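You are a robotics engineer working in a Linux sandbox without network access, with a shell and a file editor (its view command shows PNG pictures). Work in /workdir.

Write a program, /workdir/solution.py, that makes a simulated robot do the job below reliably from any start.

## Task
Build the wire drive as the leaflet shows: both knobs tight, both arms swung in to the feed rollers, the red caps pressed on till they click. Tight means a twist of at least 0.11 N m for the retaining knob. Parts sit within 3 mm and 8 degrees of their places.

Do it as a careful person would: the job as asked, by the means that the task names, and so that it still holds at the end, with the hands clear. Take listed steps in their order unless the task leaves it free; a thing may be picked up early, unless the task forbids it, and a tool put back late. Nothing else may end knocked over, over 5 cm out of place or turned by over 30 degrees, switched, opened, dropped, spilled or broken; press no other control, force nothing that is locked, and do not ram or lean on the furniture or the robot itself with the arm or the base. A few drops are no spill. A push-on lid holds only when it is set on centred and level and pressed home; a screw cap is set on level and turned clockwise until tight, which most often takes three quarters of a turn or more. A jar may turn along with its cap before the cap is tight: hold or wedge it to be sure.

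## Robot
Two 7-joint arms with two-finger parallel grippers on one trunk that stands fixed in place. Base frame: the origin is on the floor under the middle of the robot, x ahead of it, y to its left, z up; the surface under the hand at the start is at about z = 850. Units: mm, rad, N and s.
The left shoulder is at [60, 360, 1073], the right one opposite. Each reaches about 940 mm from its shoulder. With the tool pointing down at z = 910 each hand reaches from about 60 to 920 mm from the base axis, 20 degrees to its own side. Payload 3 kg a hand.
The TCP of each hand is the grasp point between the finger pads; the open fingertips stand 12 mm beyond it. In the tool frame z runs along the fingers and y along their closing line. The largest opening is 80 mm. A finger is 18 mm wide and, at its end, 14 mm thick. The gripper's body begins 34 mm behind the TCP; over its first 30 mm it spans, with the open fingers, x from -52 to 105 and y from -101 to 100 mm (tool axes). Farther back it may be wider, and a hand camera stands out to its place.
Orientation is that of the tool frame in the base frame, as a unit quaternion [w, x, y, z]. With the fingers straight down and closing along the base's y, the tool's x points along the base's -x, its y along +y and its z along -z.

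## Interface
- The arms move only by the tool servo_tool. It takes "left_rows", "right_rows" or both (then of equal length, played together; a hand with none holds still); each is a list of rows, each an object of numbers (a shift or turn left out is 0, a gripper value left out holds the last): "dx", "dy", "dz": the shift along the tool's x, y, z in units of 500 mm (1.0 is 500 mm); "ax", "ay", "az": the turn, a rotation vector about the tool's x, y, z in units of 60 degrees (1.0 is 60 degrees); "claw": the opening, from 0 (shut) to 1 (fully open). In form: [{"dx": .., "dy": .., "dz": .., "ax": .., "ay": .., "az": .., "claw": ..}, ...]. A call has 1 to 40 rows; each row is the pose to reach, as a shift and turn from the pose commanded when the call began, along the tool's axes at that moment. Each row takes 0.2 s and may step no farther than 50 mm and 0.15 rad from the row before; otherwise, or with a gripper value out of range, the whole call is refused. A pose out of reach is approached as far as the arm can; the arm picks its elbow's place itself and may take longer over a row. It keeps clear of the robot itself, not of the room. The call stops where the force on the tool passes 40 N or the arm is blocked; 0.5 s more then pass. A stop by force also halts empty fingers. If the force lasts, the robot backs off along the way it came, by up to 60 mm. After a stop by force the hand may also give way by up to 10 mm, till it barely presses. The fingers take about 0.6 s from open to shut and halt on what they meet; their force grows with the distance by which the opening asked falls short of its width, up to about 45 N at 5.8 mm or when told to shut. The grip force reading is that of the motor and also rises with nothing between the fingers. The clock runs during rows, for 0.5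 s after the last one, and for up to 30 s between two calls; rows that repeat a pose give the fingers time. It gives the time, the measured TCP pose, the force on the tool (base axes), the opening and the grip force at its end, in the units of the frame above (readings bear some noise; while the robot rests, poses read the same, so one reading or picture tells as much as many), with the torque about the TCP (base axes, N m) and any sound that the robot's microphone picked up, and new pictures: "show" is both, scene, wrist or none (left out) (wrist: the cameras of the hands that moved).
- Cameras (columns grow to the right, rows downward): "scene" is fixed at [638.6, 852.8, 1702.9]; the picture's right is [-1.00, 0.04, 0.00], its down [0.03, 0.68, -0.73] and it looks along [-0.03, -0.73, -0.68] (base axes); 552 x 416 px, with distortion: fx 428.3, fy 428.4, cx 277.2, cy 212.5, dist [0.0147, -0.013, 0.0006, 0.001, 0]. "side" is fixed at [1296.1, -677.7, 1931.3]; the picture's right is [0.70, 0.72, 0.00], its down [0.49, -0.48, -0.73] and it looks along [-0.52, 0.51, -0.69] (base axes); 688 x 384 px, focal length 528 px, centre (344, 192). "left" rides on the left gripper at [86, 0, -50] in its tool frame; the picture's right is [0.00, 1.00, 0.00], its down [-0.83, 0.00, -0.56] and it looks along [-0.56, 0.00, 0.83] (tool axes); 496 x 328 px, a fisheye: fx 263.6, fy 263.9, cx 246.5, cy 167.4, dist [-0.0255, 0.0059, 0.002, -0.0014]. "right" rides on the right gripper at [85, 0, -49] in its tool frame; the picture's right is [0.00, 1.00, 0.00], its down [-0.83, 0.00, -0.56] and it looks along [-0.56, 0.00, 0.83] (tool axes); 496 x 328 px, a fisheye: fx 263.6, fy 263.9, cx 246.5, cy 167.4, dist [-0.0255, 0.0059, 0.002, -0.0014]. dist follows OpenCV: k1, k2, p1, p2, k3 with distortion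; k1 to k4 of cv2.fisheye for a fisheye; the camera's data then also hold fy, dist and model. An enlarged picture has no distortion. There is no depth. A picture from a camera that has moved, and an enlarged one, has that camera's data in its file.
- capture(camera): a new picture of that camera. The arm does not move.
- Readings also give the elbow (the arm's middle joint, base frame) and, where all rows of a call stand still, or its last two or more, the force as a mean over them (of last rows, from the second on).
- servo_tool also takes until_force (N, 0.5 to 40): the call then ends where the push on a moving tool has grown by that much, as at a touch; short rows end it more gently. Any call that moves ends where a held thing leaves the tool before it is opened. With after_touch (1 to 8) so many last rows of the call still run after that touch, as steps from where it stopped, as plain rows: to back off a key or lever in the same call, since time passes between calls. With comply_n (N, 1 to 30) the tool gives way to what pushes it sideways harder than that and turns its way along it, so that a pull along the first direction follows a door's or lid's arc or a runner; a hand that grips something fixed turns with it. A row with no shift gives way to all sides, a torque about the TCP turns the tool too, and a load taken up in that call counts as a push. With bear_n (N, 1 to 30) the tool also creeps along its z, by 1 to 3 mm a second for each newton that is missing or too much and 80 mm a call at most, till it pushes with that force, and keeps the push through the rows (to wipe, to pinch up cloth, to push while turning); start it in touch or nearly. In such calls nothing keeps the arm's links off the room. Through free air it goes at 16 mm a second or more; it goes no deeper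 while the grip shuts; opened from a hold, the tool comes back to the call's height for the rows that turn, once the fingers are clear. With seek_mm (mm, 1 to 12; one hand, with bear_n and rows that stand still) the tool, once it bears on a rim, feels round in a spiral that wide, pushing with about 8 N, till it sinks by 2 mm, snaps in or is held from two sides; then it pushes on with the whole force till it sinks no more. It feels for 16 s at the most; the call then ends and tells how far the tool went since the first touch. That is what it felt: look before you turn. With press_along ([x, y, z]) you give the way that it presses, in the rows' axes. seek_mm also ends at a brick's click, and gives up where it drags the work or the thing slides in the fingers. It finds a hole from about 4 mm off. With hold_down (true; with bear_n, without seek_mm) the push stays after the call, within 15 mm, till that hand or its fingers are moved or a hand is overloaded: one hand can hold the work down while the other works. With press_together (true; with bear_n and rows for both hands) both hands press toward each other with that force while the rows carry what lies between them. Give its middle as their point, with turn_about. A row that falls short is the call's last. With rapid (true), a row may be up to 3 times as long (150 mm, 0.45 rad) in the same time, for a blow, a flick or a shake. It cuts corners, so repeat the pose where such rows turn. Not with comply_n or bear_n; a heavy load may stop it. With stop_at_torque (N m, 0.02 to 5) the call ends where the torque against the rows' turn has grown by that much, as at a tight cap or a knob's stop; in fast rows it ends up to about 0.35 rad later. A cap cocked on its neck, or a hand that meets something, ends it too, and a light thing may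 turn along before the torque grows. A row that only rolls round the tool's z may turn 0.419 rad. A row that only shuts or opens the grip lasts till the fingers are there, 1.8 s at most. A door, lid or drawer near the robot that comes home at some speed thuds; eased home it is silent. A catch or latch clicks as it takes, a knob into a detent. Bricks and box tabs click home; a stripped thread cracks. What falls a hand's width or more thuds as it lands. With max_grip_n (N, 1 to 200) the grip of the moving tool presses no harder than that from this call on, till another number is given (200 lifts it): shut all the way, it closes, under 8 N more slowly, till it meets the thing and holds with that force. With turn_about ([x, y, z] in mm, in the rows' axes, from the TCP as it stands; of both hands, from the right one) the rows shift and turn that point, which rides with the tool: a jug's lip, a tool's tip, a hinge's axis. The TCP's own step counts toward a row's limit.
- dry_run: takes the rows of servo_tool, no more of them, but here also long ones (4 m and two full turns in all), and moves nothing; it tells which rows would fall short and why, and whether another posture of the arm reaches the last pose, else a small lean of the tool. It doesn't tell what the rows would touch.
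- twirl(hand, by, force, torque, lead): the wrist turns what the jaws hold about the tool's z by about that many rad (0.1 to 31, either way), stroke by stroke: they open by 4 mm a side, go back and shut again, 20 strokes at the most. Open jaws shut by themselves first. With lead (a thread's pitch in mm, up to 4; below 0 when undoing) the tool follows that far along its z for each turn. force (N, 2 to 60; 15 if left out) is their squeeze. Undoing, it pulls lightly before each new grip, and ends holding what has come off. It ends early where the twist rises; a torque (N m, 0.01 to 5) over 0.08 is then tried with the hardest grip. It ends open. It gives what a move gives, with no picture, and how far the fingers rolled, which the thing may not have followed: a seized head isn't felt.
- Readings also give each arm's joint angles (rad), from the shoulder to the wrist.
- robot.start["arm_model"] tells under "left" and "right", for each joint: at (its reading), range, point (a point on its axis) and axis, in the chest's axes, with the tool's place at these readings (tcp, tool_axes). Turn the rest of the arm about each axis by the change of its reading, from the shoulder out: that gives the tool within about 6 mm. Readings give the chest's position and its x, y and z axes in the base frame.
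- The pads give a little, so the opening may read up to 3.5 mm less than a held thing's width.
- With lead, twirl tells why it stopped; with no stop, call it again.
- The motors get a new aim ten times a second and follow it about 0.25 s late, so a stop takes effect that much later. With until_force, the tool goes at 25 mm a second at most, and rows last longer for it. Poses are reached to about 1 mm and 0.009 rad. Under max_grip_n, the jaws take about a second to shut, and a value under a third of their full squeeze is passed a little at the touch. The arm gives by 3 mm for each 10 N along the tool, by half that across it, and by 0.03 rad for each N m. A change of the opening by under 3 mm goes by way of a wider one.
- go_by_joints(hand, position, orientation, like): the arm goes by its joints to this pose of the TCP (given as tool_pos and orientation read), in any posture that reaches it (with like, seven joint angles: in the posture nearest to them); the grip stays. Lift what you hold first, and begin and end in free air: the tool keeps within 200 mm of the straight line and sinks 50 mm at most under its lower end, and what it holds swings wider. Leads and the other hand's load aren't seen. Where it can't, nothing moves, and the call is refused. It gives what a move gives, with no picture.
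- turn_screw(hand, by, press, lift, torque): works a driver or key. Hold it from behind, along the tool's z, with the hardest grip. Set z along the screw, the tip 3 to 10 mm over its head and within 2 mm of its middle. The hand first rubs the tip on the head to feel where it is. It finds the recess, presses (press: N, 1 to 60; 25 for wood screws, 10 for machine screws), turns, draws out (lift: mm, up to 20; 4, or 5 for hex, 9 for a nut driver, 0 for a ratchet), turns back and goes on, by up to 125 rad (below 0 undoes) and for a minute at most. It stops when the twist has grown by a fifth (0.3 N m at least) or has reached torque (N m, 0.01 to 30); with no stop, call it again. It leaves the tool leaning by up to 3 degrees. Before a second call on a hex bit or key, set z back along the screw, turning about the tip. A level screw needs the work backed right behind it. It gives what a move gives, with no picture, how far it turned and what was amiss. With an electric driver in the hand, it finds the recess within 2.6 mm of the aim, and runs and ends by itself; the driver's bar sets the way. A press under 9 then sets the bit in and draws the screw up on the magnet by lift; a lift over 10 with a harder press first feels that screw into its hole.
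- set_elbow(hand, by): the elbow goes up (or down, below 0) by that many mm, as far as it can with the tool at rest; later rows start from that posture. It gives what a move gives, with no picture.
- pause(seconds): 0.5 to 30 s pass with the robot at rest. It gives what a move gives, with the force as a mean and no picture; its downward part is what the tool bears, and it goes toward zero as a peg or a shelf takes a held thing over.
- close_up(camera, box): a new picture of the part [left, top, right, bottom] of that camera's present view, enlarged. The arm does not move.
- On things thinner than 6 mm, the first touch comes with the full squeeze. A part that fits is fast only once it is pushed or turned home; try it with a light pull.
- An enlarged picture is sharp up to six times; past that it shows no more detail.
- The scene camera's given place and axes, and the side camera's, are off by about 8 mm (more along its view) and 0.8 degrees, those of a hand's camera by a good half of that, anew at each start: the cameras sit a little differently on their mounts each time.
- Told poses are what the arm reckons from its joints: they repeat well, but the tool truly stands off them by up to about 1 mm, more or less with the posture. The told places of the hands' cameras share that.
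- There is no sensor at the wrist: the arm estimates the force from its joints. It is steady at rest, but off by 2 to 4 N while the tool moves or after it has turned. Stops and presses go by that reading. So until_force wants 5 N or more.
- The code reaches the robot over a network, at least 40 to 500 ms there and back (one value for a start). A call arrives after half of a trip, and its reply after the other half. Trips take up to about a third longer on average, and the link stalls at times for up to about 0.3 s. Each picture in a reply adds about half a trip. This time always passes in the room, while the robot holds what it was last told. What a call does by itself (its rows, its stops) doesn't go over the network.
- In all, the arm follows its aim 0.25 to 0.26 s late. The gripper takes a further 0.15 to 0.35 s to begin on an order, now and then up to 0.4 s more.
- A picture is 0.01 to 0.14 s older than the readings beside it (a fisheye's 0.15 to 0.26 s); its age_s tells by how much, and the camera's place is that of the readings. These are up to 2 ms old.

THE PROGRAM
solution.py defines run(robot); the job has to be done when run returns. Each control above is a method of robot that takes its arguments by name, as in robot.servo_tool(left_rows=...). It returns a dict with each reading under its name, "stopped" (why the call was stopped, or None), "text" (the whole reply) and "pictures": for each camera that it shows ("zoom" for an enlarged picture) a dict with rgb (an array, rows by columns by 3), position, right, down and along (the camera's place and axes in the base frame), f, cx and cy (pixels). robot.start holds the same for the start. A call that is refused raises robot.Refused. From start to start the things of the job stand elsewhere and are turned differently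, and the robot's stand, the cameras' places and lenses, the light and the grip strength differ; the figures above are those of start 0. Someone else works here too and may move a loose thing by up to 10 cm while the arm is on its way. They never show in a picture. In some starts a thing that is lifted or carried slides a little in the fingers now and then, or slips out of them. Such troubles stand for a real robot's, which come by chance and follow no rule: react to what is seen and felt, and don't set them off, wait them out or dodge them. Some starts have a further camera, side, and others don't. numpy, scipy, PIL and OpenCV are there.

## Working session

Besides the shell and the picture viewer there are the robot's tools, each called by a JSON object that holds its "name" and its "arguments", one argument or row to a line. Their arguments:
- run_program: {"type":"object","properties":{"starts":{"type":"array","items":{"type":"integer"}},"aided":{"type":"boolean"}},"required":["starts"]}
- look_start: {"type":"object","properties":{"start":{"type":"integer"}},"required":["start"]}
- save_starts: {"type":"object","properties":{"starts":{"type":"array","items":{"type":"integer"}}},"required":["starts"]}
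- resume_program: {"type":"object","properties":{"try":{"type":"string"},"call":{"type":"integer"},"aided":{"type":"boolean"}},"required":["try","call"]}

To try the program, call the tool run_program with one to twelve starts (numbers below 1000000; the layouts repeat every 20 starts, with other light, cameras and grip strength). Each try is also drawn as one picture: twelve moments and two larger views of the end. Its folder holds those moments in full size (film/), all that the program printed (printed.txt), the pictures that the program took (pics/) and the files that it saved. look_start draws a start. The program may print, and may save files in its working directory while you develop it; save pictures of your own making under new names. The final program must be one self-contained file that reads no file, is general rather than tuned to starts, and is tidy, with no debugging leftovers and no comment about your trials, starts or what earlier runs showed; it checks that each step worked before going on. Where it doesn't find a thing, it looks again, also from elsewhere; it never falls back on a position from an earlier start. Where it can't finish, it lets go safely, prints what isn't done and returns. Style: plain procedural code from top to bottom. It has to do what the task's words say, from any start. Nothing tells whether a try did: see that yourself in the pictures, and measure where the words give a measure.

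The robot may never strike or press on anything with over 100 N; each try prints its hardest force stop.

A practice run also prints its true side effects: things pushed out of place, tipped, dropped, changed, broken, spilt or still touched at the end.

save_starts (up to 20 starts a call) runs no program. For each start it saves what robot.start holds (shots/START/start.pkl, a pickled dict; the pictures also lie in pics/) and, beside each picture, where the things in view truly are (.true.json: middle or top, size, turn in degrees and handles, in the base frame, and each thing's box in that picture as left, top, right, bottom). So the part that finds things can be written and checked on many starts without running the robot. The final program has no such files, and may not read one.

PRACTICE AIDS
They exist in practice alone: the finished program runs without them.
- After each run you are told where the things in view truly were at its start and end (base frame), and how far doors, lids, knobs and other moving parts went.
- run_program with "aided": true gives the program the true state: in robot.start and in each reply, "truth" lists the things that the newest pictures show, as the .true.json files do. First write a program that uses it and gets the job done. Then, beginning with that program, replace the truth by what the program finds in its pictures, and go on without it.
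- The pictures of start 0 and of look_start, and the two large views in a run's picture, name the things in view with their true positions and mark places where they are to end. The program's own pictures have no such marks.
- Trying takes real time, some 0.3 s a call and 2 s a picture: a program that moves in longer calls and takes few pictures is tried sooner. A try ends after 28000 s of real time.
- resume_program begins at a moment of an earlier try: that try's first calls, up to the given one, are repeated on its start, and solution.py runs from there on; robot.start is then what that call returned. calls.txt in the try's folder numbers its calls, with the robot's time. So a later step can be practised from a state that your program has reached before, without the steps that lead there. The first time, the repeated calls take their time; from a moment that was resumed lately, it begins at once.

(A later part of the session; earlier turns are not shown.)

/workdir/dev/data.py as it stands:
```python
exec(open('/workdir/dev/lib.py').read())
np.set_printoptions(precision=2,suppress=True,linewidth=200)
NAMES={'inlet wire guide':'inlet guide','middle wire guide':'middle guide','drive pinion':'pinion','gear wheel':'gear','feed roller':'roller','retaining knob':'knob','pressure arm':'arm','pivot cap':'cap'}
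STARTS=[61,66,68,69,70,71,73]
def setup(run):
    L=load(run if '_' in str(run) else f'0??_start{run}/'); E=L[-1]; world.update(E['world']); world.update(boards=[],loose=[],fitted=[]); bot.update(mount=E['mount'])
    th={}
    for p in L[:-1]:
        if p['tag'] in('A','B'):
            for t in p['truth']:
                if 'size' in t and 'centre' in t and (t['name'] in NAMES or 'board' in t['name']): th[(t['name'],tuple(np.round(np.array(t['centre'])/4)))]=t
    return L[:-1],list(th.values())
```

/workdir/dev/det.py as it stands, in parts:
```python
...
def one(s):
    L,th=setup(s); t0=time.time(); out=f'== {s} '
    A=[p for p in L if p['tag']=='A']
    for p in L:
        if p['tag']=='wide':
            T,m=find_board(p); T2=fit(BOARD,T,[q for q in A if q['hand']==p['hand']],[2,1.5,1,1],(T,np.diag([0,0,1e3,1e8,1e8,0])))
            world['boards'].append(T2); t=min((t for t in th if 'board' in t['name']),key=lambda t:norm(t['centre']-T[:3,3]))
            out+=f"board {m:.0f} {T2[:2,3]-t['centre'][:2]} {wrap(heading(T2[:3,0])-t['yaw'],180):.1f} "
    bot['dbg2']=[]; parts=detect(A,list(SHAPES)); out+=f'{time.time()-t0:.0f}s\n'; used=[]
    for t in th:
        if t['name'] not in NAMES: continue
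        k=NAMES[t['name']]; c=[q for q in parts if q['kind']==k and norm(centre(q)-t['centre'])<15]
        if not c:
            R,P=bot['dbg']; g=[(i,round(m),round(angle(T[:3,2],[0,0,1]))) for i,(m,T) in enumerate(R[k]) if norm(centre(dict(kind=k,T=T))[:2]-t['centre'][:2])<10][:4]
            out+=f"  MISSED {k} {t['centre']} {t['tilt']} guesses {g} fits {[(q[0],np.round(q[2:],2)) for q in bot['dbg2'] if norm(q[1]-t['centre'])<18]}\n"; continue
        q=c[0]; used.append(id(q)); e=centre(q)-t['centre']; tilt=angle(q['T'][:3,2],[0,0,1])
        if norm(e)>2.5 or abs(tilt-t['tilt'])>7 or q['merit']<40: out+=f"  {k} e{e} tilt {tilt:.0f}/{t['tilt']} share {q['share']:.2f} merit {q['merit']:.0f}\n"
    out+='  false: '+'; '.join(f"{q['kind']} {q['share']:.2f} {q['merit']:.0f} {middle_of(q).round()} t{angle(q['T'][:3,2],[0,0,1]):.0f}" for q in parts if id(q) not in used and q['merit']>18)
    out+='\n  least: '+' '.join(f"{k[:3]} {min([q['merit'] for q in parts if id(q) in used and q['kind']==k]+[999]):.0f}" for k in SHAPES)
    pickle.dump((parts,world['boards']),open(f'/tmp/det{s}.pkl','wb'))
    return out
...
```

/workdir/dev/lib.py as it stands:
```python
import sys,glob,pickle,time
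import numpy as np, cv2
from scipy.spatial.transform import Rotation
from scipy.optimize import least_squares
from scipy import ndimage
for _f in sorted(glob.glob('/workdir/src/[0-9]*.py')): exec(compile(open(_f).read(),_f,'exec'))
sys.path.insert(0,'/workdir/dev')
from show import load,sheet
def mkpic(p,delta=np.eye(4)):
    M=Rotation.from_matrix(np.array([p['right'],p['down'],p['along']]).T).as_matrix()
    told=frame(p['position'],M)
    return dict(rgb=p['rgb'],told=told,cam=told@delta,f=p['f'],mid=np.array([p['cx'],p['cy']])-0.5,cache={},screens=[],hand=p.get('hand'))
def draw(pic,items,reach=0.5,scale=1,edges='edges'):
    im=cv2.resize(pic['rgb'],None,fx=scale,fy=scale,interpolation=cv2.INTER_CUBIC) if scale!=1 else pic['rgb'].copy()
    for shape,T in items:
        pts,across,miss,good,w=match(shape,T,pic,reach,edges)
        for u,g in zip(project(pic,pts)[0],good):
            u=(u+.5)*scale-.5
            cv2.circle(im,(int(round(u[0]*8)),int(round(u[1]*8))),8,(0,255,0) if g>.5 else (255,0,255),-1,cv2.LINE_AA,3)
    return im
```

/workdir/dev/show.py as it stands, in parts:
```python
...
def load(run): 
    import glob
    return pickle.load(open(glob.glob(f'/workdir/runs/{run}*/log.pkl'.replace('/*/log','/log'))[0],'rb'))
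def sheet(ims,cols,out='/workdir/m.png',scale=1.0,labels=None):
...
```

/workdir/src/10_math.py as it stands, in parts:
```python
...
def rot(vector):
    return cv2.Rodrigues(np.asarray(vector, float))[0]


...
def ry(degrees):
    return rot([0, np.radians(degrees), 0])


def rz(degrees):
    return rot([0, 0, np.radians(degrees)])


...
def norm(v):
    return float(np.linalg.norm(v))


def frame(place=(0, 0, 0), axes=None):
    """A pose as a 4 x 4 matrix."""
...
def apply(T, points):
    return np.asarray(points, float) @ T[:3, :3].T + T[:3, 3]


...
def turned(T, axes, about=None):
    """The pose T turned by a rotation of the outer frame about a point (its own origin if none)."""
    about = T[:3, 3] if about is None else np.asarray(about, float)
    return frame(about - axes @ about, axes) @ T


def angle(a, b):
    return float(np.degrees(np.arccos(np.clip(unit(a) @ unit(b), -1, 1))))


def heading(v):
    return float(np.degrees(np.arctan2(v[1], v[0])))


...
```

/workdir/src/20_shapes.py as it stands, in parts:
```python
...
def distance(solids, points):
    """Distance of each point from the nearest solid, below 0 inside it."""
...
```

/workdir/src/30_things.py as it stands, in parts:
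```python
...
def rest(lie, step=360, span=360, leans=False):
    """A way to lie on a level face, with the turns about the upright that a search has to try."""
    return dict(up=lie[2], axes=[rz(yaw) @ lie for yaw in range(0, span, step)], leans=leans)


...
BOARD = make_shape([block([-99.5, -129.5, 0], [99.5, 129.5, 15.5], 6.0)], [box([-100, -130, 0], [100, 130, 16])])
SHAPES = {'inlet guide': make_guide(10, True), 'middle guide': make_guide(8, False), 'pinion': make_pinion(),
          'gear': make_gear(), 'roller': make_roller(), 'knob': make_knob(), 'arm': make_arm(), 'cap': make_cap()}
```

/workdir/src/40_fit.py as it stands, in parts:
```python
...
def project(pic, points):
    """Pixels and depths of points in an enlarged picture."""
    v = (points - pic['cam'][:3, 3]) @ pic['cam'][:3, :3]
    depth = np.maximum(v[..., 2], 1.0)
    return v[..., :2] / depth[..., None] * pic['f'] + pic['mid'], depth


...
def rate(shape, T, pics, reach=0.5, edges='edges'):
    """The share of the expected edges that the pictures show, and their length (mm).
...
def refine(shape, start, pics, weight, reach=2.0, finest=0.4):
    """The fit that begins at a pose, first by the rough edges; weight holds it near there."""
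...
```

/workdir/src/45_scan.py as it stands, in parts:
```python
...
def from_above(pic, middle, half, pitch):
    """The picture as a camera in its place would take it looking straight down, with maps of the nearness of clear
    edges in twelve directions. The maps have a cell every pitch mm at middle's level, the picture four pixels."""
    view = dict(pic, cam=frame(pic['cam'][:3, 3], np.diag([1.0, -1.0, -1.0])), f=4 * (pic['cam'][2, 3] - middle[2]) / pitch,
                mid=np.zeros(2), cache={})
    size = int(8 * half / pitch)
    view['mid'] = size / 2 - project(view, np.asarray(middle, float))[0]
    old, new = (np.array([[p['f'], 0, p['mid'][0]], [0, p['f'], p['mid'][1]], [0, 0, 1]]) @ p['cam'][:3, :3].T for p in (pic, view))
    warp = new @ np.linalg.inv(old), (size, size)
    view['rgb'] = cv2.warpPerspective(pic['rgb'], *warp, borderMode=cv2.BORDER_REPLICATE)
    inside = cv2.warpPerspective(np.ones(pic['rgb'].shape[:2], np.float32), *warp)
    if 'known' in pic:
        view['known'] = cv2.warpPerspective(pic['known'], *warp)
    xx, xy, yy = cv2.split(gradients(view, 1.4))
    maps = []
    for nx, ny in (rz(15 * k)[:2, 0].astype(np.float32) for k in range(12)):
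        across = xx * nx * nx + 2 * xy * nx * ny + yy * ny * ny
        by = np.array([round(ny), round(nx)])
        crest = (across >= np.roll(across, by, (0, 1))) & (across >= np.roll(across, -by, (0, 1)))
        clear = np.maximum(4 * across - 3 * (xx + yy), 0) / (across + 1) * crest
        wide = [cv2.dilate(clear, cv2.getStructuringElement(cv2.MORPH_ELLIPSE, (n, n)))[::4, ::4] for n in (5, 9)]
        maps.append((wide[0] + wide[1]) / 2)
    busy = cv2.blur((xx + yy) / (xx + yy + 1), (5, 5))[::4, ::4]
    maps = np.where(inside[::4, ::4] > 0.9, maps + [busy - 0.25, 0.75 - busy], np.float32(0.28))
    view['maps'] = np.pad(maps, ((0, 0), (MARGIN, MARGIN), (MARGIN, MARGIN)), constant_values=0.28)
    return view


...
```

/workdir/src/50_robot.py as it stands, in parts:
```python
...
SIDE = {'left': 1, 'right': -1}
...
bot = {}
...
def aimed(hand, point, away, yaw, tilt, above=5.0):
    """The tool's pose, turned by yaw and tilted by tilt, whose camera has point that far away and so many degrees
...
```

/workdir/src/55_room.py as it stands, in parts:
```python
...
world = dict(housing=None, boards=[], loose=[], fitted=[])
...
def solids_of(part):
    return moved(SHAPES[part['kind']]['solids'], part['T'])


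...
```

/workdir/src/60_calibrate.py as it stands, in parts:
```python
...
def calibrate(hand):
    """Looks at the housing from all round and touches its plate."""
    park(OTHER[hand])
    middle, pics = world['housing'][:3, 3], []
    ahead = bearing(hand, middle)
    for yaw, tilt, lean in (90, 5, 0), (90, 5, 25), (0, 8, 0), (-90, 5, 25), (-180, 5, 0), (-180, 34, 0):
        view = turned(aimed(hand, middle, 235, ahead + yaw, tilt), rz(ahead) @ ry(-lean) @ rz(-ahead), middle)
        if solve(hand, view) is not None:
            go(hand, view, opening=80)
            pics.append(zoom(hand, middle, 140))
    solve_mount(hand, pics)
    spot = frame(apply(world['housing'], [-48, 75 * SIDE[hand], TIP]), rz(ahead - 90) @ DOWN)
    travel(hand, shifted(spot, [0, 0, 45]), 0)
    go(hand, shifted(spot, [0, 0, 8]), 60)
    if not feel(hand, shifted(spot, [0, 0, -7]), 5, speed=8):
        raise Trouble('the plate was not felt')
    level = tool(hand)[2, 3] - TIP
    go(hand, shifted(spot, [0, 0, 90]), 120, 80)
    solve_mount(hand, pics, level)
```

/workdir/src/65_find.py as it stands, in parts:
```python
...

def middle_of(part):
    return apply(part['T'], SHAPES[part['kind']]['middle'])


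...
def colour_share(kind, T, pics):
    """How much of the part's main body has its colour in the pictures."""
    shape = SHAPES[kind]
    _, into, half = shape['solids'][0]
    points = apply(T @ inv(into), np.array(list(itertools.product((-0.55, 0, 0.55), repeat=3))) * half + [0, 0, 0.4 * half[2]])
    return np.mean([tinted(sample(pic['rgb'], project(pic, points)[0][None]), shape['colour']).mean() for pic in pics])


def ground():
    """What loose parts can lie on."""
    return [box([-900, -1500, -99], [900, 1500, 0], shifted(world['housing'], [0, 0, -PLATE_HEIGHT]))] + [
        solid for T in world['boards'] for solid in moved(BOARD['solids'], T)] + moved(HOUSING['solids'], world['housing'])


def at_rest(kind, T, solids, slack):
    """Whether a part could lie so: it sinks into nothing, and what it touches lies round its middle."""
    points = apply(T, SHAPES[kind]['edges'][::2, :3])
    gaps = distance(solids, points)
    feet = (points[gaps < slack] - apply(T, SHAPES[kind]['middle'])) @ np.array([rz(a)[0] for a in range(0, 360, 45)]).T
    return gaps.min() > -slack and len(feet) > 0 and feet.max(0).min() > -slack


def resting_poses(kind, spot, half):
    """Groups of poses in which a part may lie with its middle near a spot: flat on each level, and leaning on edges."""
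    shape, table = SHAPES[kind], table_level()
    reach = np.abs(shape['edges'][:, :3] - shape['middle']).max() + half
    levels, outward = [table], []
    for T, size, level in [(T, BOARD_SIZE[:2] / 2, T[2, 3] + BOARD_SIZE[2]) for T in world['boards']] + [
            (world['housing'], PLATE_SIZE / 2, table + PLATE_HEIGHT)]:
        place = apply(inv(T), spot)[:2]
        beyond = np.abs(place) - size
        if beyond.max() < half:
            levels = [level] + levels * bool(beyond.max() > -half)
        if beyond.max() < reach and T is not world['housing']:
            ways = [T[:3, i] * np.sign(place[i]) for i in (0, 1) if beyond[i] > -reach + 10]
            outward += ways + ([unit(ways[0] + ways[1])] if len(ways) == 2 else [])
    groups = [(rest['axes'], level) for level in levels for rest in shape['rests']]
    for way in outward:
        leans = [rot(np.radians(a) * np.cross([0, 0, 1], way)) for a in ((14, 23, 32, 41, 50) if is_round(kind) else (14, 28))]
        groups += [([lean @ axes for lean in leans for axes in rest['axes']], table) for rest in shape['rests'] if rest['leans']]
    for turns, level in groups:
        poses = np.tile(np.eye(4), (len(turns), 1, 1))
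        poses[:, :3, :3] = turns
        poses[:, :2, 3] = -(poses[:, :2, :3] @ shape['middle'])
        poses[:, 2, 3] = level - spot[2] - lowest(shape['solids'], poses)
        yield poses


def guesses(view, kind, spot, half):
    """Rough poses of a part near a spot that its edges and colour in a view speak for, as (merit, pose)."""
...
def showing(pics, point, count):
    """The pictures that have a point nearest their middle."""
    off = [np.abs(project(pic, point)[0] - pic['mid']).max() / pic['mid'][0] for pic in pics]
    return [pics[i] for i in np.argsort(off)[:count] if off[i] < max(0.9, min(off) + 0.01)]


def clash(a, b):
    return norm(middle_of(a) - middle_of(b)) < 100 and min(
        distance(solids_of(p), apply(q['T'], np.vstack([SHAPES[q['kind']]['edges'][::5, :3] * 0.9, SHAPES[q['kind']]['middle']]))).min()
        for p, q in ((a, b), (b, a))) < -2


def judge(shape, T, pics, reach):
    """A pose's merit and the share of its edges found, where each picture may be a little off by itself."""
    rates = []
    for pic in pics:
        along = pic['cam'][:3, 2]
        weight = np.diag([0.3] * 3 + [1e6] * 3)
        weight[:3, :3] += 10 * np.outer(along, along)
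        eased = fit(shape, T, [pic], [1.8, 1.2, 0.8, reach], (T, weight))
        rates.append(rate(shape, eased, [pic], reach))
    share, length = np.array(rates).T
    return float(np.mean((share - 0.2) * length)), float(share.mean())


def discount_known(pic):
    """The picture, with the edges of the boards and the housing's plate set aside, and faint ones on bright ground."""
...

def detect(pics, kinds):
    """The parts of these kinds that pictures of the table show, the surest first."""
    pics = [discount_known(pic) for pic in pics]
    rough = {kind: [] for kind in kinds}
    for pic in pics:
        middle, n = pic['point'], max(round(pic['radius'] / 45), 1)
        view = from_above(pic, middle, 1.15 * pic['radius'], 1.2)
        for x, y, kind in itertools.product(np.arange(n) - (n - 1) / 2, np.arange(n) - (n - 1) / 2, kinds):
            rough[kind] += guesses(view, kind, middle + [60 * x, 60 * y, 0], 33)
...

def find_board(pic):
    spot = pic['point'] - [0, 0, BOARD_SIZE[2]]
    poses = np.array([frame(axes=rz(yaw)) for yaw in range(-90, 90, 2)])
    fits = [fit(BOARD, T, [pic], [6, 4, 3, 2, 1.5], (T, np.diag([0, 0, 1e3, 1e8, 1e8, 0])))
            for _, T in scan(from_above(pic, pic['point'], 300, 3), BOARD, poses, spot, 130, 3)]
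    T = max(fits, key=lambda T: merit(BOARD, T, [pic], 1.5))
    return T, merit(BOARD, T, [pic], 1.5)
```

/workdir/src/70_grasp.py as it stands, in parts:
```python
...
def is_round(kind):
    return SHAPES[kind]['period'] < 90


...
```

```bash
cd /workdir && python3 - <<'E'
import re
s=open('src/65_find.py').read()
a=s.index("    for way in outward:\n"); b=s.index("    for turns, level in groups:")
s=s[:a]+'''    for way in outward:
        askew, steep = ((-36, -18, 0, 18, 36), (14, 23, 32, 41, 50)) if is_round(kind) else ((0,), (14, 28))
        leans = [rot(np.radians(a) * rz(b + 90) @ way) for a in steep for b in askew]
        groups += [([lean @ axes for lean in leans for axes in rest['axes']], table) for rest in shape['rests'] if rest['leans']]
'''+s[b:]
s=s.replace('''    share, length = np.array(rates).T
    return float(np.mean((share - 0.2) * length)), float(share.mean())
''','''    share, length = np.array(rates).T
    merits = (share - 0.2) * length
    return float(2 * merits.mean() + merits.max()) / 3, float(2 * share.mean() + share.max()) / 3
''')
a=s.index("def detect("); b=s.index("def find_board")
s=s[:a]+'''def best_fit(kind, starts, pics):
    """The part at the likeliest of the poses that these starts lead to, or None."""
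    shape, parts = SHAPES[kind], []
    for start, pic in starts:
        T = refine(shape, start, [pic], np.diag([0, 0, 3, 300, 300, 0]), 2, 0.5)
        seen = showing(pics, apply(T, shape['middle']), 2)
        if colour_share(kind, T, seen) > 0.4 and at_rest(kind, T, ground(), 5):
            score, share = judge(shape, T, seen, 0.5)
            parts.append(dict(kind=kind, T=T, share=share, merit=score))
    return max((part for part in parts if part['share'] > 0.25), key=lambda part: part['merit'], default=None)


def detect(pics, wanted):
    """The parts that pictures of the table show, the surest first; wanted tells how many of each kind there may be."""
    pics = [discount_known(pic) for pic in pics]
    rough = {kind: [] for kind in wanted}
    for pic in pics:
        middle, n = pic['point'], max(round(pic['radius'] / 45), 1)
        view = from_above(pic, middle, 1.15 * pic['radius'], 1.2)
        for x, y, kind in itertools.product(np.arange(n) - (n - 1) / 2, np.arange(n) - (n - 1) / 2, wanted):
            rough[kind] += [(score, apply(T, SHAPES[kind]['middle']), T, pic)
                            for score, T in guesses(view, kind, middle + [60 * x, 60 * y, 0], 33)]
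    parts, kept = [], []
    for attempt in range(4):
        sure = [part for part in kept if part['merit'] > SURE]
        for kind in wanted:
            left = sorted((guess for guess in rough[kind] if not any(
                distance(solids_of(part), guess[1][None])[0] < 6 for part in sure + world['fitted'])), key=lambda guess: -guess[0])
            for _ in range(wanted[kind] + 2 if sum(part['kind'] == kind for part in sure) < wanted[kind] else 0):
                group = [guess for guess in left if norm(guess[1][:2] - left[0][1][:2]) < 14][:5]
                left = [guess for guess in left if norm(guess[1][:2] - left[0][1][:2]) >= 14]
                parts.append(best_fit(kind, [guess[2:] for guess in group], pics))
            rough[kind] = left
        kept = []
        for part in sorted(filter(None, parts), key=lambda part: -part['merit']):
            if not any(clash(part, other) for other in kept + world['fitted']):
                kept.append(part)
    return kept


'''+s[b:]
s=s.replace("def middle_of(part):","SURE = 40.0\n\n\ndef middle_of(part):")
open('src/65_find.py','w').write(s)
s=open('src/45_scan.py').read()
s=s.replace('''    maps = np.where(inside[::4, ::4] > 0.9, maps + [busy - 0.25, 0.75 - busy], np.float32(0.28))
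''','''    maps = np.where(inside[::4, ::4] > 0.9, maps + [busy - 0.25, 0.75 - busy], np.float32(0.28))
    if 'known' in pic:
        maps = np.where(view['known'][::4, ::4] > 0, np.float32(0.3), maps)
''')
open('src/45_scan.py','w').write(s)
s=open('dev/det.py').read()
s=s.replace("bot['dbg2']=[]; parts=detect(A,list(SHAPES))","parts=detect(A,{k:1 if k in('inlet guide','middle guide','pinion') else 2 for k in SHAPES})")
a=s.index("            R,P=bot['dbg']"); b=s.index("        q=c[0]")
s=s[:a]+'''            out+=f"  MISSED {k} {t['centre']} {t['tilt']}\\n"; continue\n'''+s[b:]
open('dev/det.py','w').write(s)
E
export OMP_NUM_THREADS=1 OPENBLAS_NUM_THREADS=1; time python3 dev/det.py
```

```text
== 61 board 462 [ 0.78 -0.77] -0.0 board 304 [ 0.71 -0.48] 0.3 31s
  MISSED pinion [472.0, 319.0, 869.0] 37
  knob e[ 1.08 -1.42  0.55] tilt 7/0 share 0.47 merit 63
  false: middle guide 0.47 24 [ 559. -210.  865.] t2
  least: inl 51 mid 89 pin 999 gea 117 rol 66 kno 63 arm 162 cap 47
== 66 board 334 [ 0.23 -0.81] -0.2 board 384 [ 0.4  -0.23] 0.1 31s
  cap e[-0.24 -0.49  2.57] tilt 1/0 share 0.73 merit 76
  false: 
  least: inl 74 mid 66 pin 173 gea 101 rol 116 kno 59 arm 138 cap 63
== 68 board 389 [0.38 0.12] 0.0 board 561 [-0.88 -0.06] -0.2 29s
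  knob e[-0.51  1.68  2.95] tilt 6/0 share 0.43 merit 60
  false: 
  least: inl 111 mid 72 pin 156 gea 111 rol 108 kno 55 arm 172 cap 43
== 69 board 472 [ 0.21 -0.51] 0.1 board 541 [-0.2  -0.26] -0.1 30s
  knob e[-0.   -0.66  4.3 ] tilt 15/0 share 0.52 merit 79
  false: 
  least: inl 78 mid 81 pin 146 gea 150 rol 99 kno 70 arm 169 cap 63
== 70 board 531 [-0.29 -0.9 ] 0.5 board 500 [ 0.99 -1.3 ] -1.1 33s
  MISSED inlet guide [660.0, 268.0, 881.0] 0
  MISSED gear [633.0, 387.0, 863.0] 25
  knob e[ 0.66 -0.18  0.49] tilt 2/0 share 0.35 merit 39
  cap e[ 0.4  -1.2   0.13] tilt 6/0 share 0.54 merit 37
  false: 
  least: inl 999 mid 66 pin 65 gea 157 rol 71 kno 39 arm 92 cap 37
== 71 board 389 [ 0.1  -1.06] -0.3 board 375 [0.5  0.71] 0.2 28s
  inlet guide e[-1.21  1.8   1.36] tilt 90/90 share 0.39 merit 44
  false: middle guide 0.48 24 [ 659. -210.  866.] t2
  least: inl 44 mid 109 pin 142 gea 116 rol 68 kno 61 arm 163 cap 45
== 73 board 341 [ 0.25 -0.13] -0.0 board 392 [ 0.22 -0.04] -0.5 28s
  false: 
  least: inl 92 mid 48 pin 184 gea 130 rol 81 kno 49 arm 135 cap 72
real	1m58.921s
user	3m23.061s
sys	0m5.343s
```

```bash
cd /workdir && export OMP_NUM_THREADS=1 OPENBLAS_NUM_THREADS=1; python3 dev/dbg.py "[(61,'pinion',[472,319,869]),(70,'gear',[633,387,863]),(70,'inlet guide',[660,268,881])]" | cut -c1-150
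```

```text
61 pinion 61 [-3.45 -2.3   2.17] 0 1.0 True -> [-2.87 -1.42  2.29] 1 [  0.05 414.3 ]
61 pinion 56 [-7.77 -3.33 12.17] 180 1.0 True -> [-5.5  -4.36 12.26] 177 [  0.07 363.98]
61 pinion 19 [-11.02   3.31  15.57] 90 1.0 False -> [-11.12   2.41  15.66] 89 [  0.06 469.54]
61 pinion 17 [-6.61 -2.2  15.57] 90 1.0 False -> [-7.18 -2.81 15.28] 90 [  0.05 474.99]
61 pinion 45 [-6.64 -2.21 14.48] 130 1.0 False -> [-9.2  -2.72 14.49] 129 [  0.11 430.91]
61 pinion 45 [  1.22  -3.65 -13.93] 0 1.0 False -> [  0.6   -3.28 -13.98] 1 [  0.06 418.32]
61 pinion 59 [-2.35 -3.53 -3.93] 180 1.0 False -> [-3.33 -3.03 -3.94] 177 [  0.06 351.66]
61 pinion 22 [-8.17 -3.5  -0.53] 90 1.0 True -> [-8.07 -3.25 -0.77] 92 [  0.06 471.17]
61 pinion 18 [ 3.5  -4.67 -0.53] 90 1.0 False -> [ 3.11 -4.59 -0.41] 90 [  0.04 473.97]
61 pinion 36 [-1.17 -2.34 -1.62] 130 1.0 True -> [-1.35 -3.18 -2.31] 138 [  0.18 412.98]
61 pinion 69 [ 0.   -3.49 -9.62] 14 1.0 False -> [ 0.42 -4.36 -9.77] 16 [  0.11 396.13]
61 pinion 60 [-2.34 -3.5  -1.95] 166 1.0 True -> [-3.68 -3.98 -1.7 ] 162 [  0.09 347.61]
61 pinion 63 [ 1.16 -3.49 -4.94] 32 1.0 False -> [ 0.75 -3.39 -5.05] 30 [  0.09 392.39]
61 pinion 65 [-1.17 -1.17 -1.21] 157 1.0 False -> [-0.73 -2.67 -1.52] 160 [  0.17 342.14]
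61 pinion 69 [ 0.   -4.65 -7.14] 23 1.0 True -> [ 0.8  -4.13 -6.94] 25 [  0.2  420.31]
61 pinion 62 [-1.17 -2.33 -0.91] 148 1.0 True -> [-2.76 -1.94 -0.91] 149 [  0.09 345.68]
70 gear 73 [-4.6  -1.15  8.58] 0 1.0 False -> [-4.63 -1.05  8.69] 4 [  0.1  430.82]
70 gear 21 [-4.39  2.19 24.08] 90 1.0 False -> [-3.37  1.54 24.12] 91 [  0.07 501.14]
70 gear 70 [ 3.65  0.   -7.51] 0 1.0 True -> [ 4.48  0.36 -7.57] 3 [  0.11 422.86]
70 gear 28 [-9.73 -3.65 -7.51] 0 1.0 True -> [-9.29 -4.84 -7.42] 2 [  0.05 421.68]
70 gear 20 [10.46 -2.32  7.99] 90 0.93 True -> [11.28 -4.3   8.05] 90 [  0.03 498.67]
70 gear 87 [ 0.   -1.18  0.1 ] 23 1.0 True -> [ 0.46 -1.74  1.07] 25 [  0.54 445.87]
70 inlet guide 70 [-6.73 -1.12  0.58] 0 1.0 True -> [-6.73 -0.97 -0.2 ] 1 [  0.68 227.06]
70 inlet guide 24 [-5.63  1.13 -1.42] 90 1.0 True -> [-6.59  1.05 -0.35] 88 [  0.36 226.06]
70 inlet guide 22 [ 4.44  0.   -4.42] 90 0.96 True -> [ 4.82 -0.58 -4.42] 92 [  0.24 251.16]
70 inlet guide 11 [-3.33  0.   -4.42] 90 0.89 True -> [-3.93 -0.45 -3.97] 87 [  0.23 264.73]
70 inlet guide 34 [-11.87  -2.16   9.19] 54 1.0 False -> [-11.49  -1.92   9.06] 57 [  0.27 192.12]
70 inlet guide 11 [ 4.32 -3.24  9.19] 54 0.37 False -> [ 4.56 -3.06  8.94] 55 [  0.16 166.77]
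```

View /workdir/m.png

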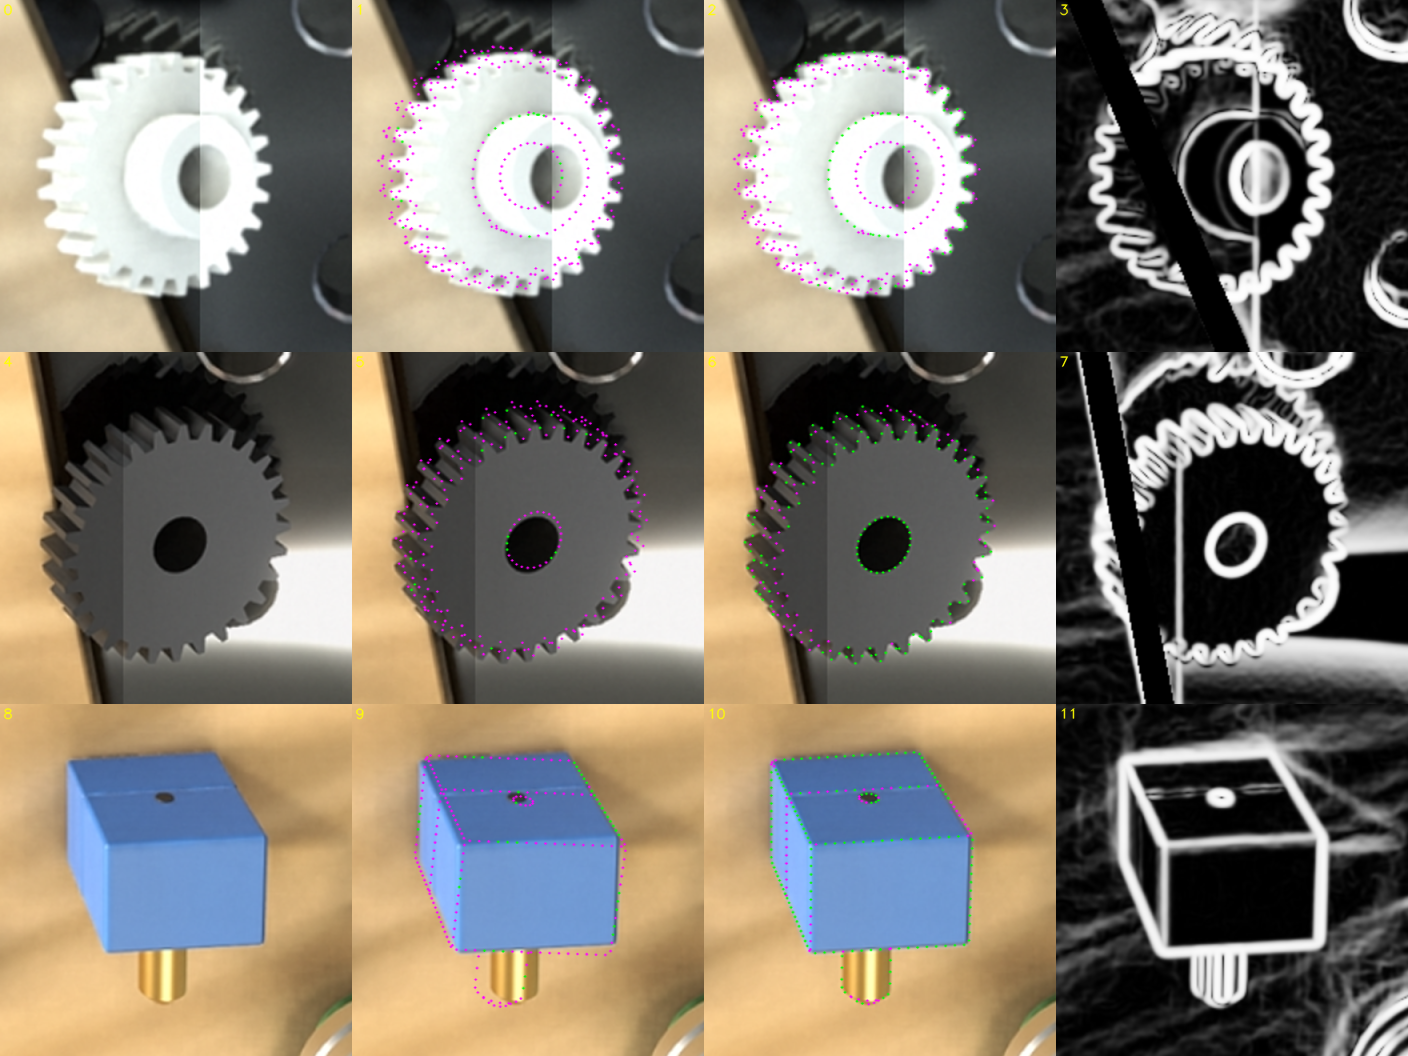

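```bash
cd /workdir && export OMP_NUM_THREADS=1 OPENBLAS_NUM_THREADS=1; cat > /tmp/a.py <<'E'
exec(open('/workdir/dev/data.py').read())
L,th=setup(70); parts,world['boards']=pickle.load(open('/tmp/det70.pkl','rb'))
for p in parts: print(p['kind'],middle_of(p).round(),round(p['merit']),round(angle(p['T'][:3,2],[0,0,1])))
for p in L:
    if p['tag']=='A': print(p['hand'],p['point'],p['cam'][:3,3], p['rgb'].shape)
print([ (t['name'],t['centre']) for t in th])
E
python3 /tmp/a.py
```

```text
arm [ 752. -352.  879.] 201 1
gear [536. 336. 871.] 157 0
arm [708. 319. 878.] 92 1
roller [ 655. -468.  866.] 90 26
knob [ 583. -410.  878.] 81 1
cap [ 759. -223.  860.] 72 178
roller [553. -93. 856.] 71 1
middle guide [ 631. -374.  881.] 66 0
pinion [596. 149. 866.] 65 41
knob [ 701. -269.  878.] 39 2
cap [665. 189. 874.] 37 6
middle guide [ 673. -155.  866.] 11 6
right [ 537.85 -443.68  864.49] [ 482.05 -431.9  1158.79] (1000, 1000, 3)
right [ 717.85 -443.25  864.49] [ 661.72 -433.32 1158.47] (1000, 1000, 3)
right [ 717.47 -283.25  864.49] [ 660.86 -287.93 1159.75] (1000, 1000, 3)
right [ 537.47 -283.68  864.49] [ 480.74 -291.48 1159.04] (1000, 1000, 3)
right [ 537.07 -118.68  864.49] [ 485.88 -142.54 1158.9 ] (1000, 1000, 3)
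right [ 717.07 -118.25  864.49] [ 593.82 -162.7  1135.34] (1000, 1000, 3)
left [535.88 376.31 864.49] [ 475.11  377.66 1159.43] (1000, 1000, 3)
left [715.88 376.75 864.49] [ 655.01  376.58 1158.15] (1000, 1000, 3)
left [716.27 216.75 864.49] [ 656.65  229.76 1157.24] (1000, 1000, 3)
left [536.27 216.31 864.49] [ 479.28  236.69 1158.75] (1000, 1000, 3)
left [536.66  51.31 864.49] [ 485.48   84.66 1158.21] (1000, 1000, 3)
left [716.66  51.75 864.49] [ 595.25  110.23 1131.94] (1000, 1000, 3)
[('middle wire guide', [631.0, -374.0, 881.0]), ('inlet wire guide', [660.0, 268.0, 881.0]), ('drive pinion', [597.0, 147.0, 870.0]), ('gear wheel', [536.0, 337.0, 871.0]), ('feed roller', [553.0, -93.0, 856.0]), ('pressure arm', [707.0, 322.0, 878.0]), ('gear wheel', [633.0, 387.0, 863.0]), ('feed roller', [655.0, -468.0, 864.0]), ('pressure arm', [750.0, -351.0, 878.0]), ('retaining knob', [700.0, -269.0, 875.0]), ('pivot cap', [665.0, 190.0, 874.0]), ('retaining knob', [584.0, -409.0, 875.0]), ('pivot cap', [760.0, -223.0, 858.0]), ('roller board', [684.0, -352.0, 858.0]), ('gear board', [631.0, 267.0, 858.0])]
```

```bash
cd /workdir && export OMP_NUM_THREADS=1 OPENBLAS_NUM_THREADS=1; cat > /tmp/a.py <<'E'
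exec(open('/workdir/dev/data.py').read())
L,th=setup(70); parts,world['boards']=pickle.load(open('/tmp/det70.pkl','rb'))
A=[discount_known(p) for p in L if p['tag']=='A']
_bf=best_fit
def best_fit(kind,starts,pics):
    r=_bf(kind,starts,pics)
    if starts: print(kind,apply(starts[0][0],SHAPES[kind]['middle']).round(),len(starts),r and (round(r['merit']),round(r['share'],2)))
    return r
detect([p for p in L if p['tag']=='A'][6:10],{'inlet guide':1,'gear':2})
sheet([draw(p,[(SHAPES[q['kind']],q['T']) for q in parts]+[(BOARD,T) for T in world['boards']]) for p in A[7:9]],2,scale=.7)
E
python3 /tmp/a.py
```

```text
inlet guide [653. 269. 882.] 2 None
gear [536. 336. 872.] 3 (157, 0.63)
gear [633. 389. 855.] 5 None
gear [716. 302. 872.] 2 None
gear [803. 176. 860.] 5 None
gear [805. 324. 860.] 3 None
gear [805. 223. 860.] 5 None
gear [800. 419. 871.] 5 None
gear [806. 270. 860.] 4 None
gear [805. 372. 860.] 5 None
gear [791. 368. 869.] 1 None
gear [594. 152. 866.] 3 None
gear [799. 288. 871.] 2 None
gear [460. 180. 860.] 4 None
gear [562. 129. 860.] 4 None
gear [668. 423. 855.] 1 None
gear [452. 320. 866.] 4 None
```

View /workdir/m.png

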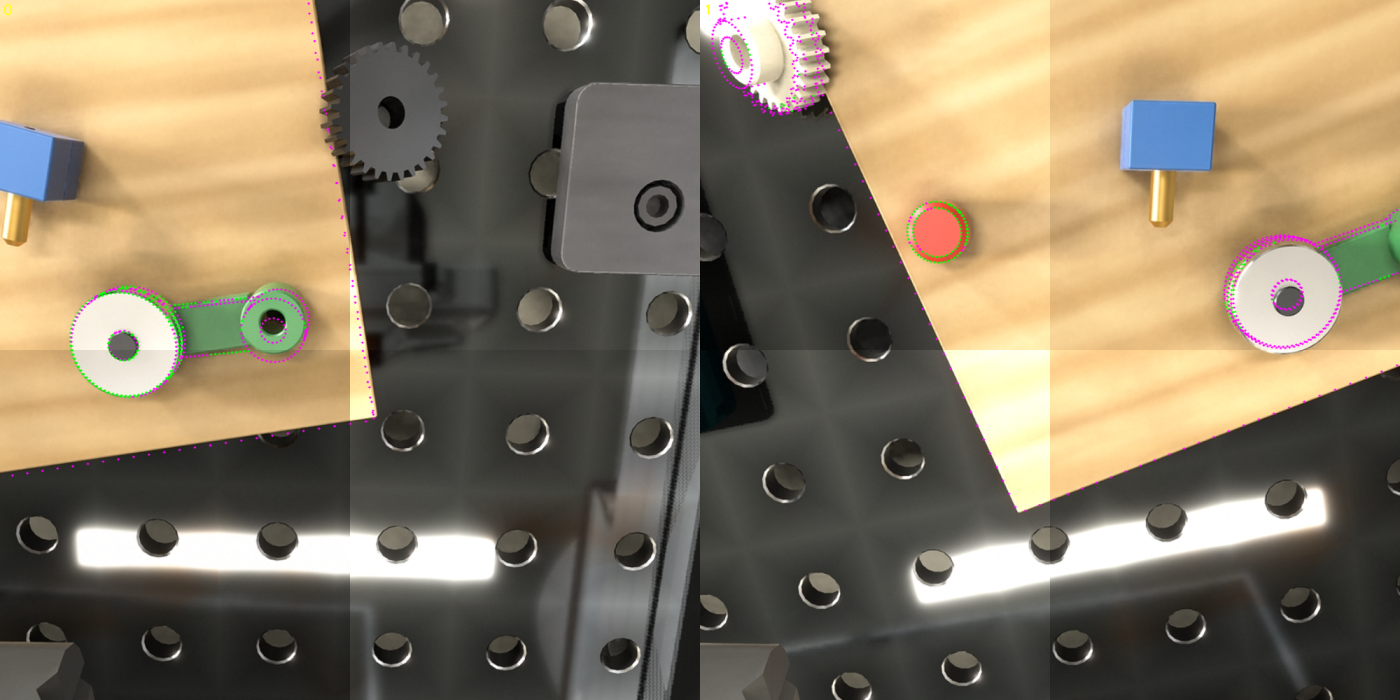

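```bash
cd /workdir && export OMP_NUM_THREADS=1 OPENBLAS_NUM_THREADS=1; cat > /tmp/a.py <<'E'
exec(open('/workdir/dev/data.py').read())
for s in STARTS:
    L,th=setup(s); parts,world['boards']=pickle.load(open(f'/tmp/det{s}.pkl','rb'))
    print('==',s,world['housing'][:3,3],heading(world['housing'][:3,0]))
    for h in SIDE:
        out=''
        for p in L:
            if p['hand']==h and p['tag'][0] in 'AC':
                E=[]
                for q in parts:
                    if q['merit']>60 and q['kind'] in('roller','knob','cap','gear','middle guide') and angle(q['T'][:3,2],[0,0,1])<8 and np.abs(project(p,middle_of(q))[0]-p['mid']).max()<p['mid'][0]*.75:
                        t=min(th,key=lambda t:norm(t['centre']-middle_of(q)))
                        T0=frame([*t['centre'][:2],t['centre'][2]-t['size'][2]/2],rz(heading(q['T'][:3,0])))
                        T=refine(SHAPES[q['kind']],T0,[p],np.diag([0,0,1e4,1e7,1e7,0]),4,.5)
                        if rate(SHAPES[q['kind']],T,[p])[0]>.35: E.append(T[:2,3]-T0[:2,3])
                if E: out+=f" {p['tag'][0]}{np.mean(E,0).round(1)}"
        print(h,out)
E
python3 /tmp/a.py
```

```text
== 61 [561.82 -83.73 900.07] 0.08865868018634054
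left  A[-0.3 -0.6] A[-0.4 -0.7] A[ 0.2 -0.6] C[-0.1 -0.8] C[-0.8 -0.2] C[-0.1 -0.7] C[-0.4 -0.8]
right  A[-0.4 -0.3] A[-0.3 -0. ] A[ 0.4 -0.7] A[-0.3 -0.6] A[ 0.5 -0.8] C[-0.1 -0.4] C[-0.7 -0.4] C[-0.2 -0.4] C[ 0.  -0.5] C[ 0.2 -0.8] C[-0. -1.] C[ 0.2 -0.9] C[-0.  -0.7] C[-0.2 -0.4] C[ 0.2 -0.8]
== 66 [661.54  16.07 900.3 ] 0.08889716228965337
left  A[ 0.9 -0.6] C[ 0.8 -0.2] C[ 0.2 -0.6] C[ 0.4 -0.1] C[ 0.4 -0.3]
right  A[-0.1 -0.6] A[ 0.5 -0.9] A[-0.1 -0.5] A[-0. -1.] C[ 0.5 -0.6] C[-0.5 -1.2] C[ 0.2 -0.5] C[ 0.  -1.2]
== 68 [661.54  67.36 900.46] 0.056156764698066054
left  A[-0.1  0.5] A[-0.5  0.3] C[0.1 0.6] C[-0.4  0.2] C[0.2 0.3] C[0.3 0.1]
right  A[-0.   0.6] A[-0.   0.2] A[0.4 0.1] C[0.2 0.5] C[-0.1  0.1] C[-0.2  0.7] C[0.3 0. ]
== 69 [661.48 -33.   900.95] 0.012971251305731497
left  A[-0.5 -0.5] A[ 0.4 -0.5] C[ 0.1 -0.1] C[-0.2 -0.3] C[0.1 0. ] C[-0.4 -0. ]
right  A[0.  0.3] A[ 0.4 -0.5] A[-0.1 -0.6] A[ 0.1 -0.2] C[ 0.4 -0. ] C[-0.3 -0.1] C[-0.  -0.2] C[-0.3 -0.3] C[0.1 0.1] C[-0.4 -0.4]
== 70 [661.87 -33.38 900.49] 0.137617731866732
left  A[ 0.6 -0.7] C[ 0.8 -0.4] C[ 1.4 -1.1]
right  A[-0.6 -0.5] A[ 0.1 -0. ] C[ 0.2 -0.3] C[-0.4 -0.9] C[ 0.1 -0.4] C[-0.  -0.3] C[ 0.2 -0.2] C[-0.  -0.1]
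== 71 [661.52 -83.46 900.37] -0.37359586468622336
left  A[-0.   0.7] A[0.9 0.7] A[ 0.8 -0.1] C[0.6 0.1] C[-0.3  0.1] C[0.5 0.1] C[ 0.4 -0.3] C[0.5 1.3] C[0.  0.5]
right  A[ 0.5 -0.6] A[-0.2 -0.7] A[-0.3 -0.6] C[ 0.4 -0.1] C[-0.1 -0.4] C[0.5 0.2] C[ 0.1 -0.9] C[ 0.3 -0.1] C[ 0.3 -0.9]
== 73 [611.76  16.8  900.6 ] -0.07240798263487983
left  A[-0.4  0.1] C[0.  0.1] C[-0.5  0.2]
right  A[0.5 0.3] A[ 0.3 -0. ] A[-0.1 -0.2] A[-0.1  0.1] C[ 0.8 -0.3] C[-0.2 -0.7] C[ 0.6 -0. ] C[ 0.  -0.3] C[ 0.7 -0.1] C[ 0.2 -1. ]
```

```bash
cd /workdir && export OMP_NUM_THREADS=1 OPENBLAS_NUM_THREADS=1; cat > /tmp/a.py <<'E'
exec(open('/workdir/dev/data.py').read())
s=70
L,th=setup(s); parts,world['boards']=pickle.load(open(f'/tmp/det{s}.pkl','rb'))
for t in th:
    if 'inlet' in t['name'] or 'arm' in t['name'] or 'board' in t['name']: print(t['name'],t['centre'],t['yaw'])
t=[t for t in th if 'inlet' in t['name']][0]; Ti=frame(np.array(t['centre'])-rz(t['yaw'])@[9,0,15],rz(t['yaw']))
t=[t for t in th if 'arm' in t['name']][0]; Ta=frame(np.array(t['centre'])-rz(t['yaw'])@[29.5,0,12],rz(t['yaw']))
for i,p in enumerate(L):
    if p['hand']=='left' and p['tag'][0] in 'AC':
        for k,T0 in (('inlet guide',Ti),('arm',Ta)):
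            if np.abs(project(p,T0[:3,3])[0]-p['mid']).max()<p['mid'][0]*1:
                T=refine(SHAPES[k],T0,[p],np.diag([0,0,1e4,1e7,1e7,0]),4,.5); print(i,p['tag'],p['point'],k,T[:3,3]-T0[:3,3],rate(SHAPES[k],T,[p]))
E
python3 /tmp/a.py; grep -n "" runs/016_start70/calls.txt | sed -n 130,160p | cut -c1-200
```

```text
inlet wire guide [660.0, 268.0, 881.0] -13.0
pressure arm [707.0, 322.0, 878.0] -79.0
pressure arm [750.0, -351.0, 878.0] -18.0
roller board [684.0, -352.0, 858.0] -95.0
gear board [631.0, 267.0, 858.0] -79.0
35 A [535.88 376.31 864.49] inlet guide [-0.38 -2.79 -0.  ] (0.5780086700370967, 118.54458627938648)
35 A [535.88 376.31 864.49] arm [0. 0. 0.] (0.0, 0.0)
36 A [715.88 376.75 864.49] inlet guide [-0.77 -0.55  0.  ] (0.5719335790158427, 162.52566996595164)
36 A [715.88 376.75 864.49] arm [ 0.31 -0.76 -0.  ] (0.592751031580345, 580.6966796765205)
37 A [716.27 216.75 864.49] inlet guide [ 1.45 -0.59  0.  ] (0.7489312085609079, 192.78292857886163)
38 A [536.27 216.31 864.49] inlet guide [ 1.91 -3.02 -0.  ] (0.6998882045670567, 227.48867799672826)
45 C inlet guide [659.11 266.64 882.88] inlet guide [ 0.78 -0.68  0.  ] (0.7841297092270347, 180.67873250827006)
46 C inlet guide [659.11 266.64 882.88] inlet guide [ 1.39 -1.07 -0.  ] (0.7468001695432597, 185.83376447246027)
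47 C arm [707.06 320.46 878.49] arm [ 1.38 -0.43 -0.  ] (0.6040054756925071, 564.8391851955864)
48 C arm [707.06 320.46 878.49] inlet guide [ 0.59 -0.74  0.  ] (0.7040144590676329, 199.06576490698387)
48 C arm [707.06 320.46 878.49] arm [ 1.9  -0.97  0.  ] (0.6620706513960886, 558.1666551922042)
51 C gear [631.16 387.11 862.84] arm [0. 0. 0.] (0.0, 0.0)
130:130 206.6 s servo_tool
131:131 206.9 s close_up
132:132 207.3 s close_up
133:133 207.7 s close_up
134:134 208.2 s close_up
135:135 210.5 s servo_tool
136:136 212.7 s close_up
137:137 213.2 s close_up
138:138 213.6 s close_up
139:139 214.0 s close_up
140:140 216.5 s servo_tool
141:141 217.1 s close_up
142:142 217.5 s close_up
143:143 218.0 s close_up
144:144 218.4 s close_up
145:145 220.7 s servo_tool
146:146 221.0 s close_up
147:147 221.5 s close_up
148:148 221.9 s close_up
149:149 222.4 s close_up
150:150 224.5 s servo_tool
151:151 224.8 s close_up
152:152 225.3 s close_up
153:153 225.7 s close_up
154:154 226.1 s close_up
155:155 228.3 s servo_tool
156:156 228.7 s close_up
157:157 232.6 s servo_tool
158:158 232.9 s close_up
159:159 237.0 s servo_tool
160:160 237.3 s close_up
```

```bash
cd /workdir && python3 - <<'E'
s=open('src/65_find.py').read()
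a=s.index("    for way in outward:\n"); b=s.index("    for turns, level in groups:")
s=s[:a]+'''    askew, steep = ((-36, -18, 0, 18, 36), [(14, 23), (32, 41), (50,)]) if is_round(kind) else ((0,), [(14, 28)])
    for angles in steep * bool(outward):
        leans = [rot(np.radians(a) * rz(b + 90) @ way) for a in angles for b in askew for way in outward]
        groups += [([lean @ axes for lean in leans for axes in rest['axes']], table) for rest in shape['rests'] if rest['leans']]
'''+s[b:]
s=s.replace('''    for start, pic in starts:
        T = refine(shape, start, [pic], np.diag([0, 0, 3, 300, 300, 0]), 2, 0.5)
        seen = showing(pics, apply(T, shape['middle']), 2)
''','''    for start in starts:
        seen = showing(pics, apply(start, shape['middle']), 2)
        T = refine(shape, start, seen[:1], np.diag([0, 0, 3, 300, 300, 0]), 2.5, 0.5)
''')
s=s.replace("[(score, apply(T, SHAPES[kind]['middle']), T, pic)\n                            for","[(score, apply(T, SHAPES[kind]['middle']), T)\n                            for")
s=s.replace("[guess[2:] for guess in group]","[guess[2] for guess in group]").replace("< 14][:5]","< 14][:6]")
s=s.replace("[1.8, 1.2, 0.8, reach]","[2.5, 1.8, 1.2, 0.8, reach]")
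open('src/65_find.py','w').write(s)
s=open('src/60_calibrate.py').read()
s=s.replace('''    for yaw, tilt, lean in (90, 5, 0), (90, 5, 25), (0, 8, 0), (-90, 5, 25), (-180, 5, 0), (-180, 34, 0):
        view = turned(aimed(hand, middle, 235, ahead + yaw, tilt), rz(ahead) @ ry(-lean) @ rz(-ahead), middle)
''','''    for yaw, tilt, lean, aside in ((90, 5, 0, 0), (90, 5, 25, 0), (0, 8, 0, -75), (0, 8, 0, 75), (-90, 5, 25, 0),
                                   (-90, 5, 0, -75), (-180, 5, 0, 0), (-180, 34, 0, 0)):
        view = turned(aimed(hand, middle, 235, ahead + yaw, tilt), rz(ahead) @ ry(-lean) @ rz(-ahead), middle) @ frame([0, aside, 0])
''')
open('src/60_calibrate.py','w').write(s)
E
export OMP_NUM_THREADS=1 OPENBLAS_NUM_THREADS=1; time python3 dev/det.py
```

```text
== 61 board 462 [ 0.78 -0.77] -0.0 board 304 [ 0.71 -0.48] 0.3 33s
  MISSED pinion [472.0, 319.0, 869.0] 37
  MISSED cap [444.0, -423.0, 860.0] 88
  false: middle guide 0.45 28 [ 558. -209.  865.] t3
  least: inl 79 mid 89 pin 999 gea 139 rol 61 kno 64 arm 162 cap 81
== 66 board 334 [ 0.23 -0.81] -0.2 board 384 [ 0.4  -0.23] 0.1 33s
  cap e[-0.23 -0.49  2.54] tilt 1/0 share 0.74 merit 76
  false: 
  least: inl 82 mid 66 pin 173 gea 102 rol 120 kno 61 arm 174 cap 63
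== 68 board 389 [0.38 0.12] 0.0 board 561 [-0.88 -0.06] -0.2 32s
  middle guide e[ 0.71  2.24 -0.21] tilt 8/0 share 0.49 merit 41
  knob e[-0.24  1.56  2.67] tilt 5/0 share 0.44 merit 61
  false: 
  least: inl 107 mid 41 pin 184 gea 109 rol 110 kno 57 arm 170 cap 43
== 69 board 472 [ 0.21 -0.51] 0.1 board 541 [-0.2  -0.26] -0.1 30s
  knob e[-0.9   0.54  3.22] tilt 4/0 share 0.45 merit 64
  false: 
  least: inl 74 mid 87 pin 146 gea 150 rol 105 kno 64 arm 169 cap 64
== 70 board 531 [-0.29 -0.9 ] 0.5 board 500 [ 0.99 -1.3 ] -1.1 35s
  inlet guide e[ 1.99 -3.2  -0.15] tilt 1/0 share 0.64 merit 87
  MISSED gear [633.0, 387.0, 863.0] 25
  knob e[ 0.65 -0.17  0.54] tilt 2/0 share 0.36 merit 40
  false: middle guide 0.34 19 [ 660. -159.  915.] t3
  least: inl 87 mid 40 pin 110 gea 157 rol 72 kno 40 arm 103 cap 41
== 71 board 389 [ 0.1  -1.06] -0.3 board 375 [0.5  0.71] 0.2 30s
  inlet guide e[-1.21  1.8   1.36] tilt 90/90 share 0.38 merit 43
  false: middle guide 0.41 23 [ 657. -210.  865.] t3
  least: inl 43 mid 109 pin 142 gea 118 rol 71 kno 62 arm 163 cap 51
== 73 board 341 [ 0.25 -0.13] -0.0 board 392 [ 0.22 -0.04] -0.5 30s
  false: 
  least: inl 94 mid 48 pin 184 gea 130 rol 74 kno 46 arm 135 cap 71
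real	2m6.222s
user	3m36.398s
sys	0m5.334s
```

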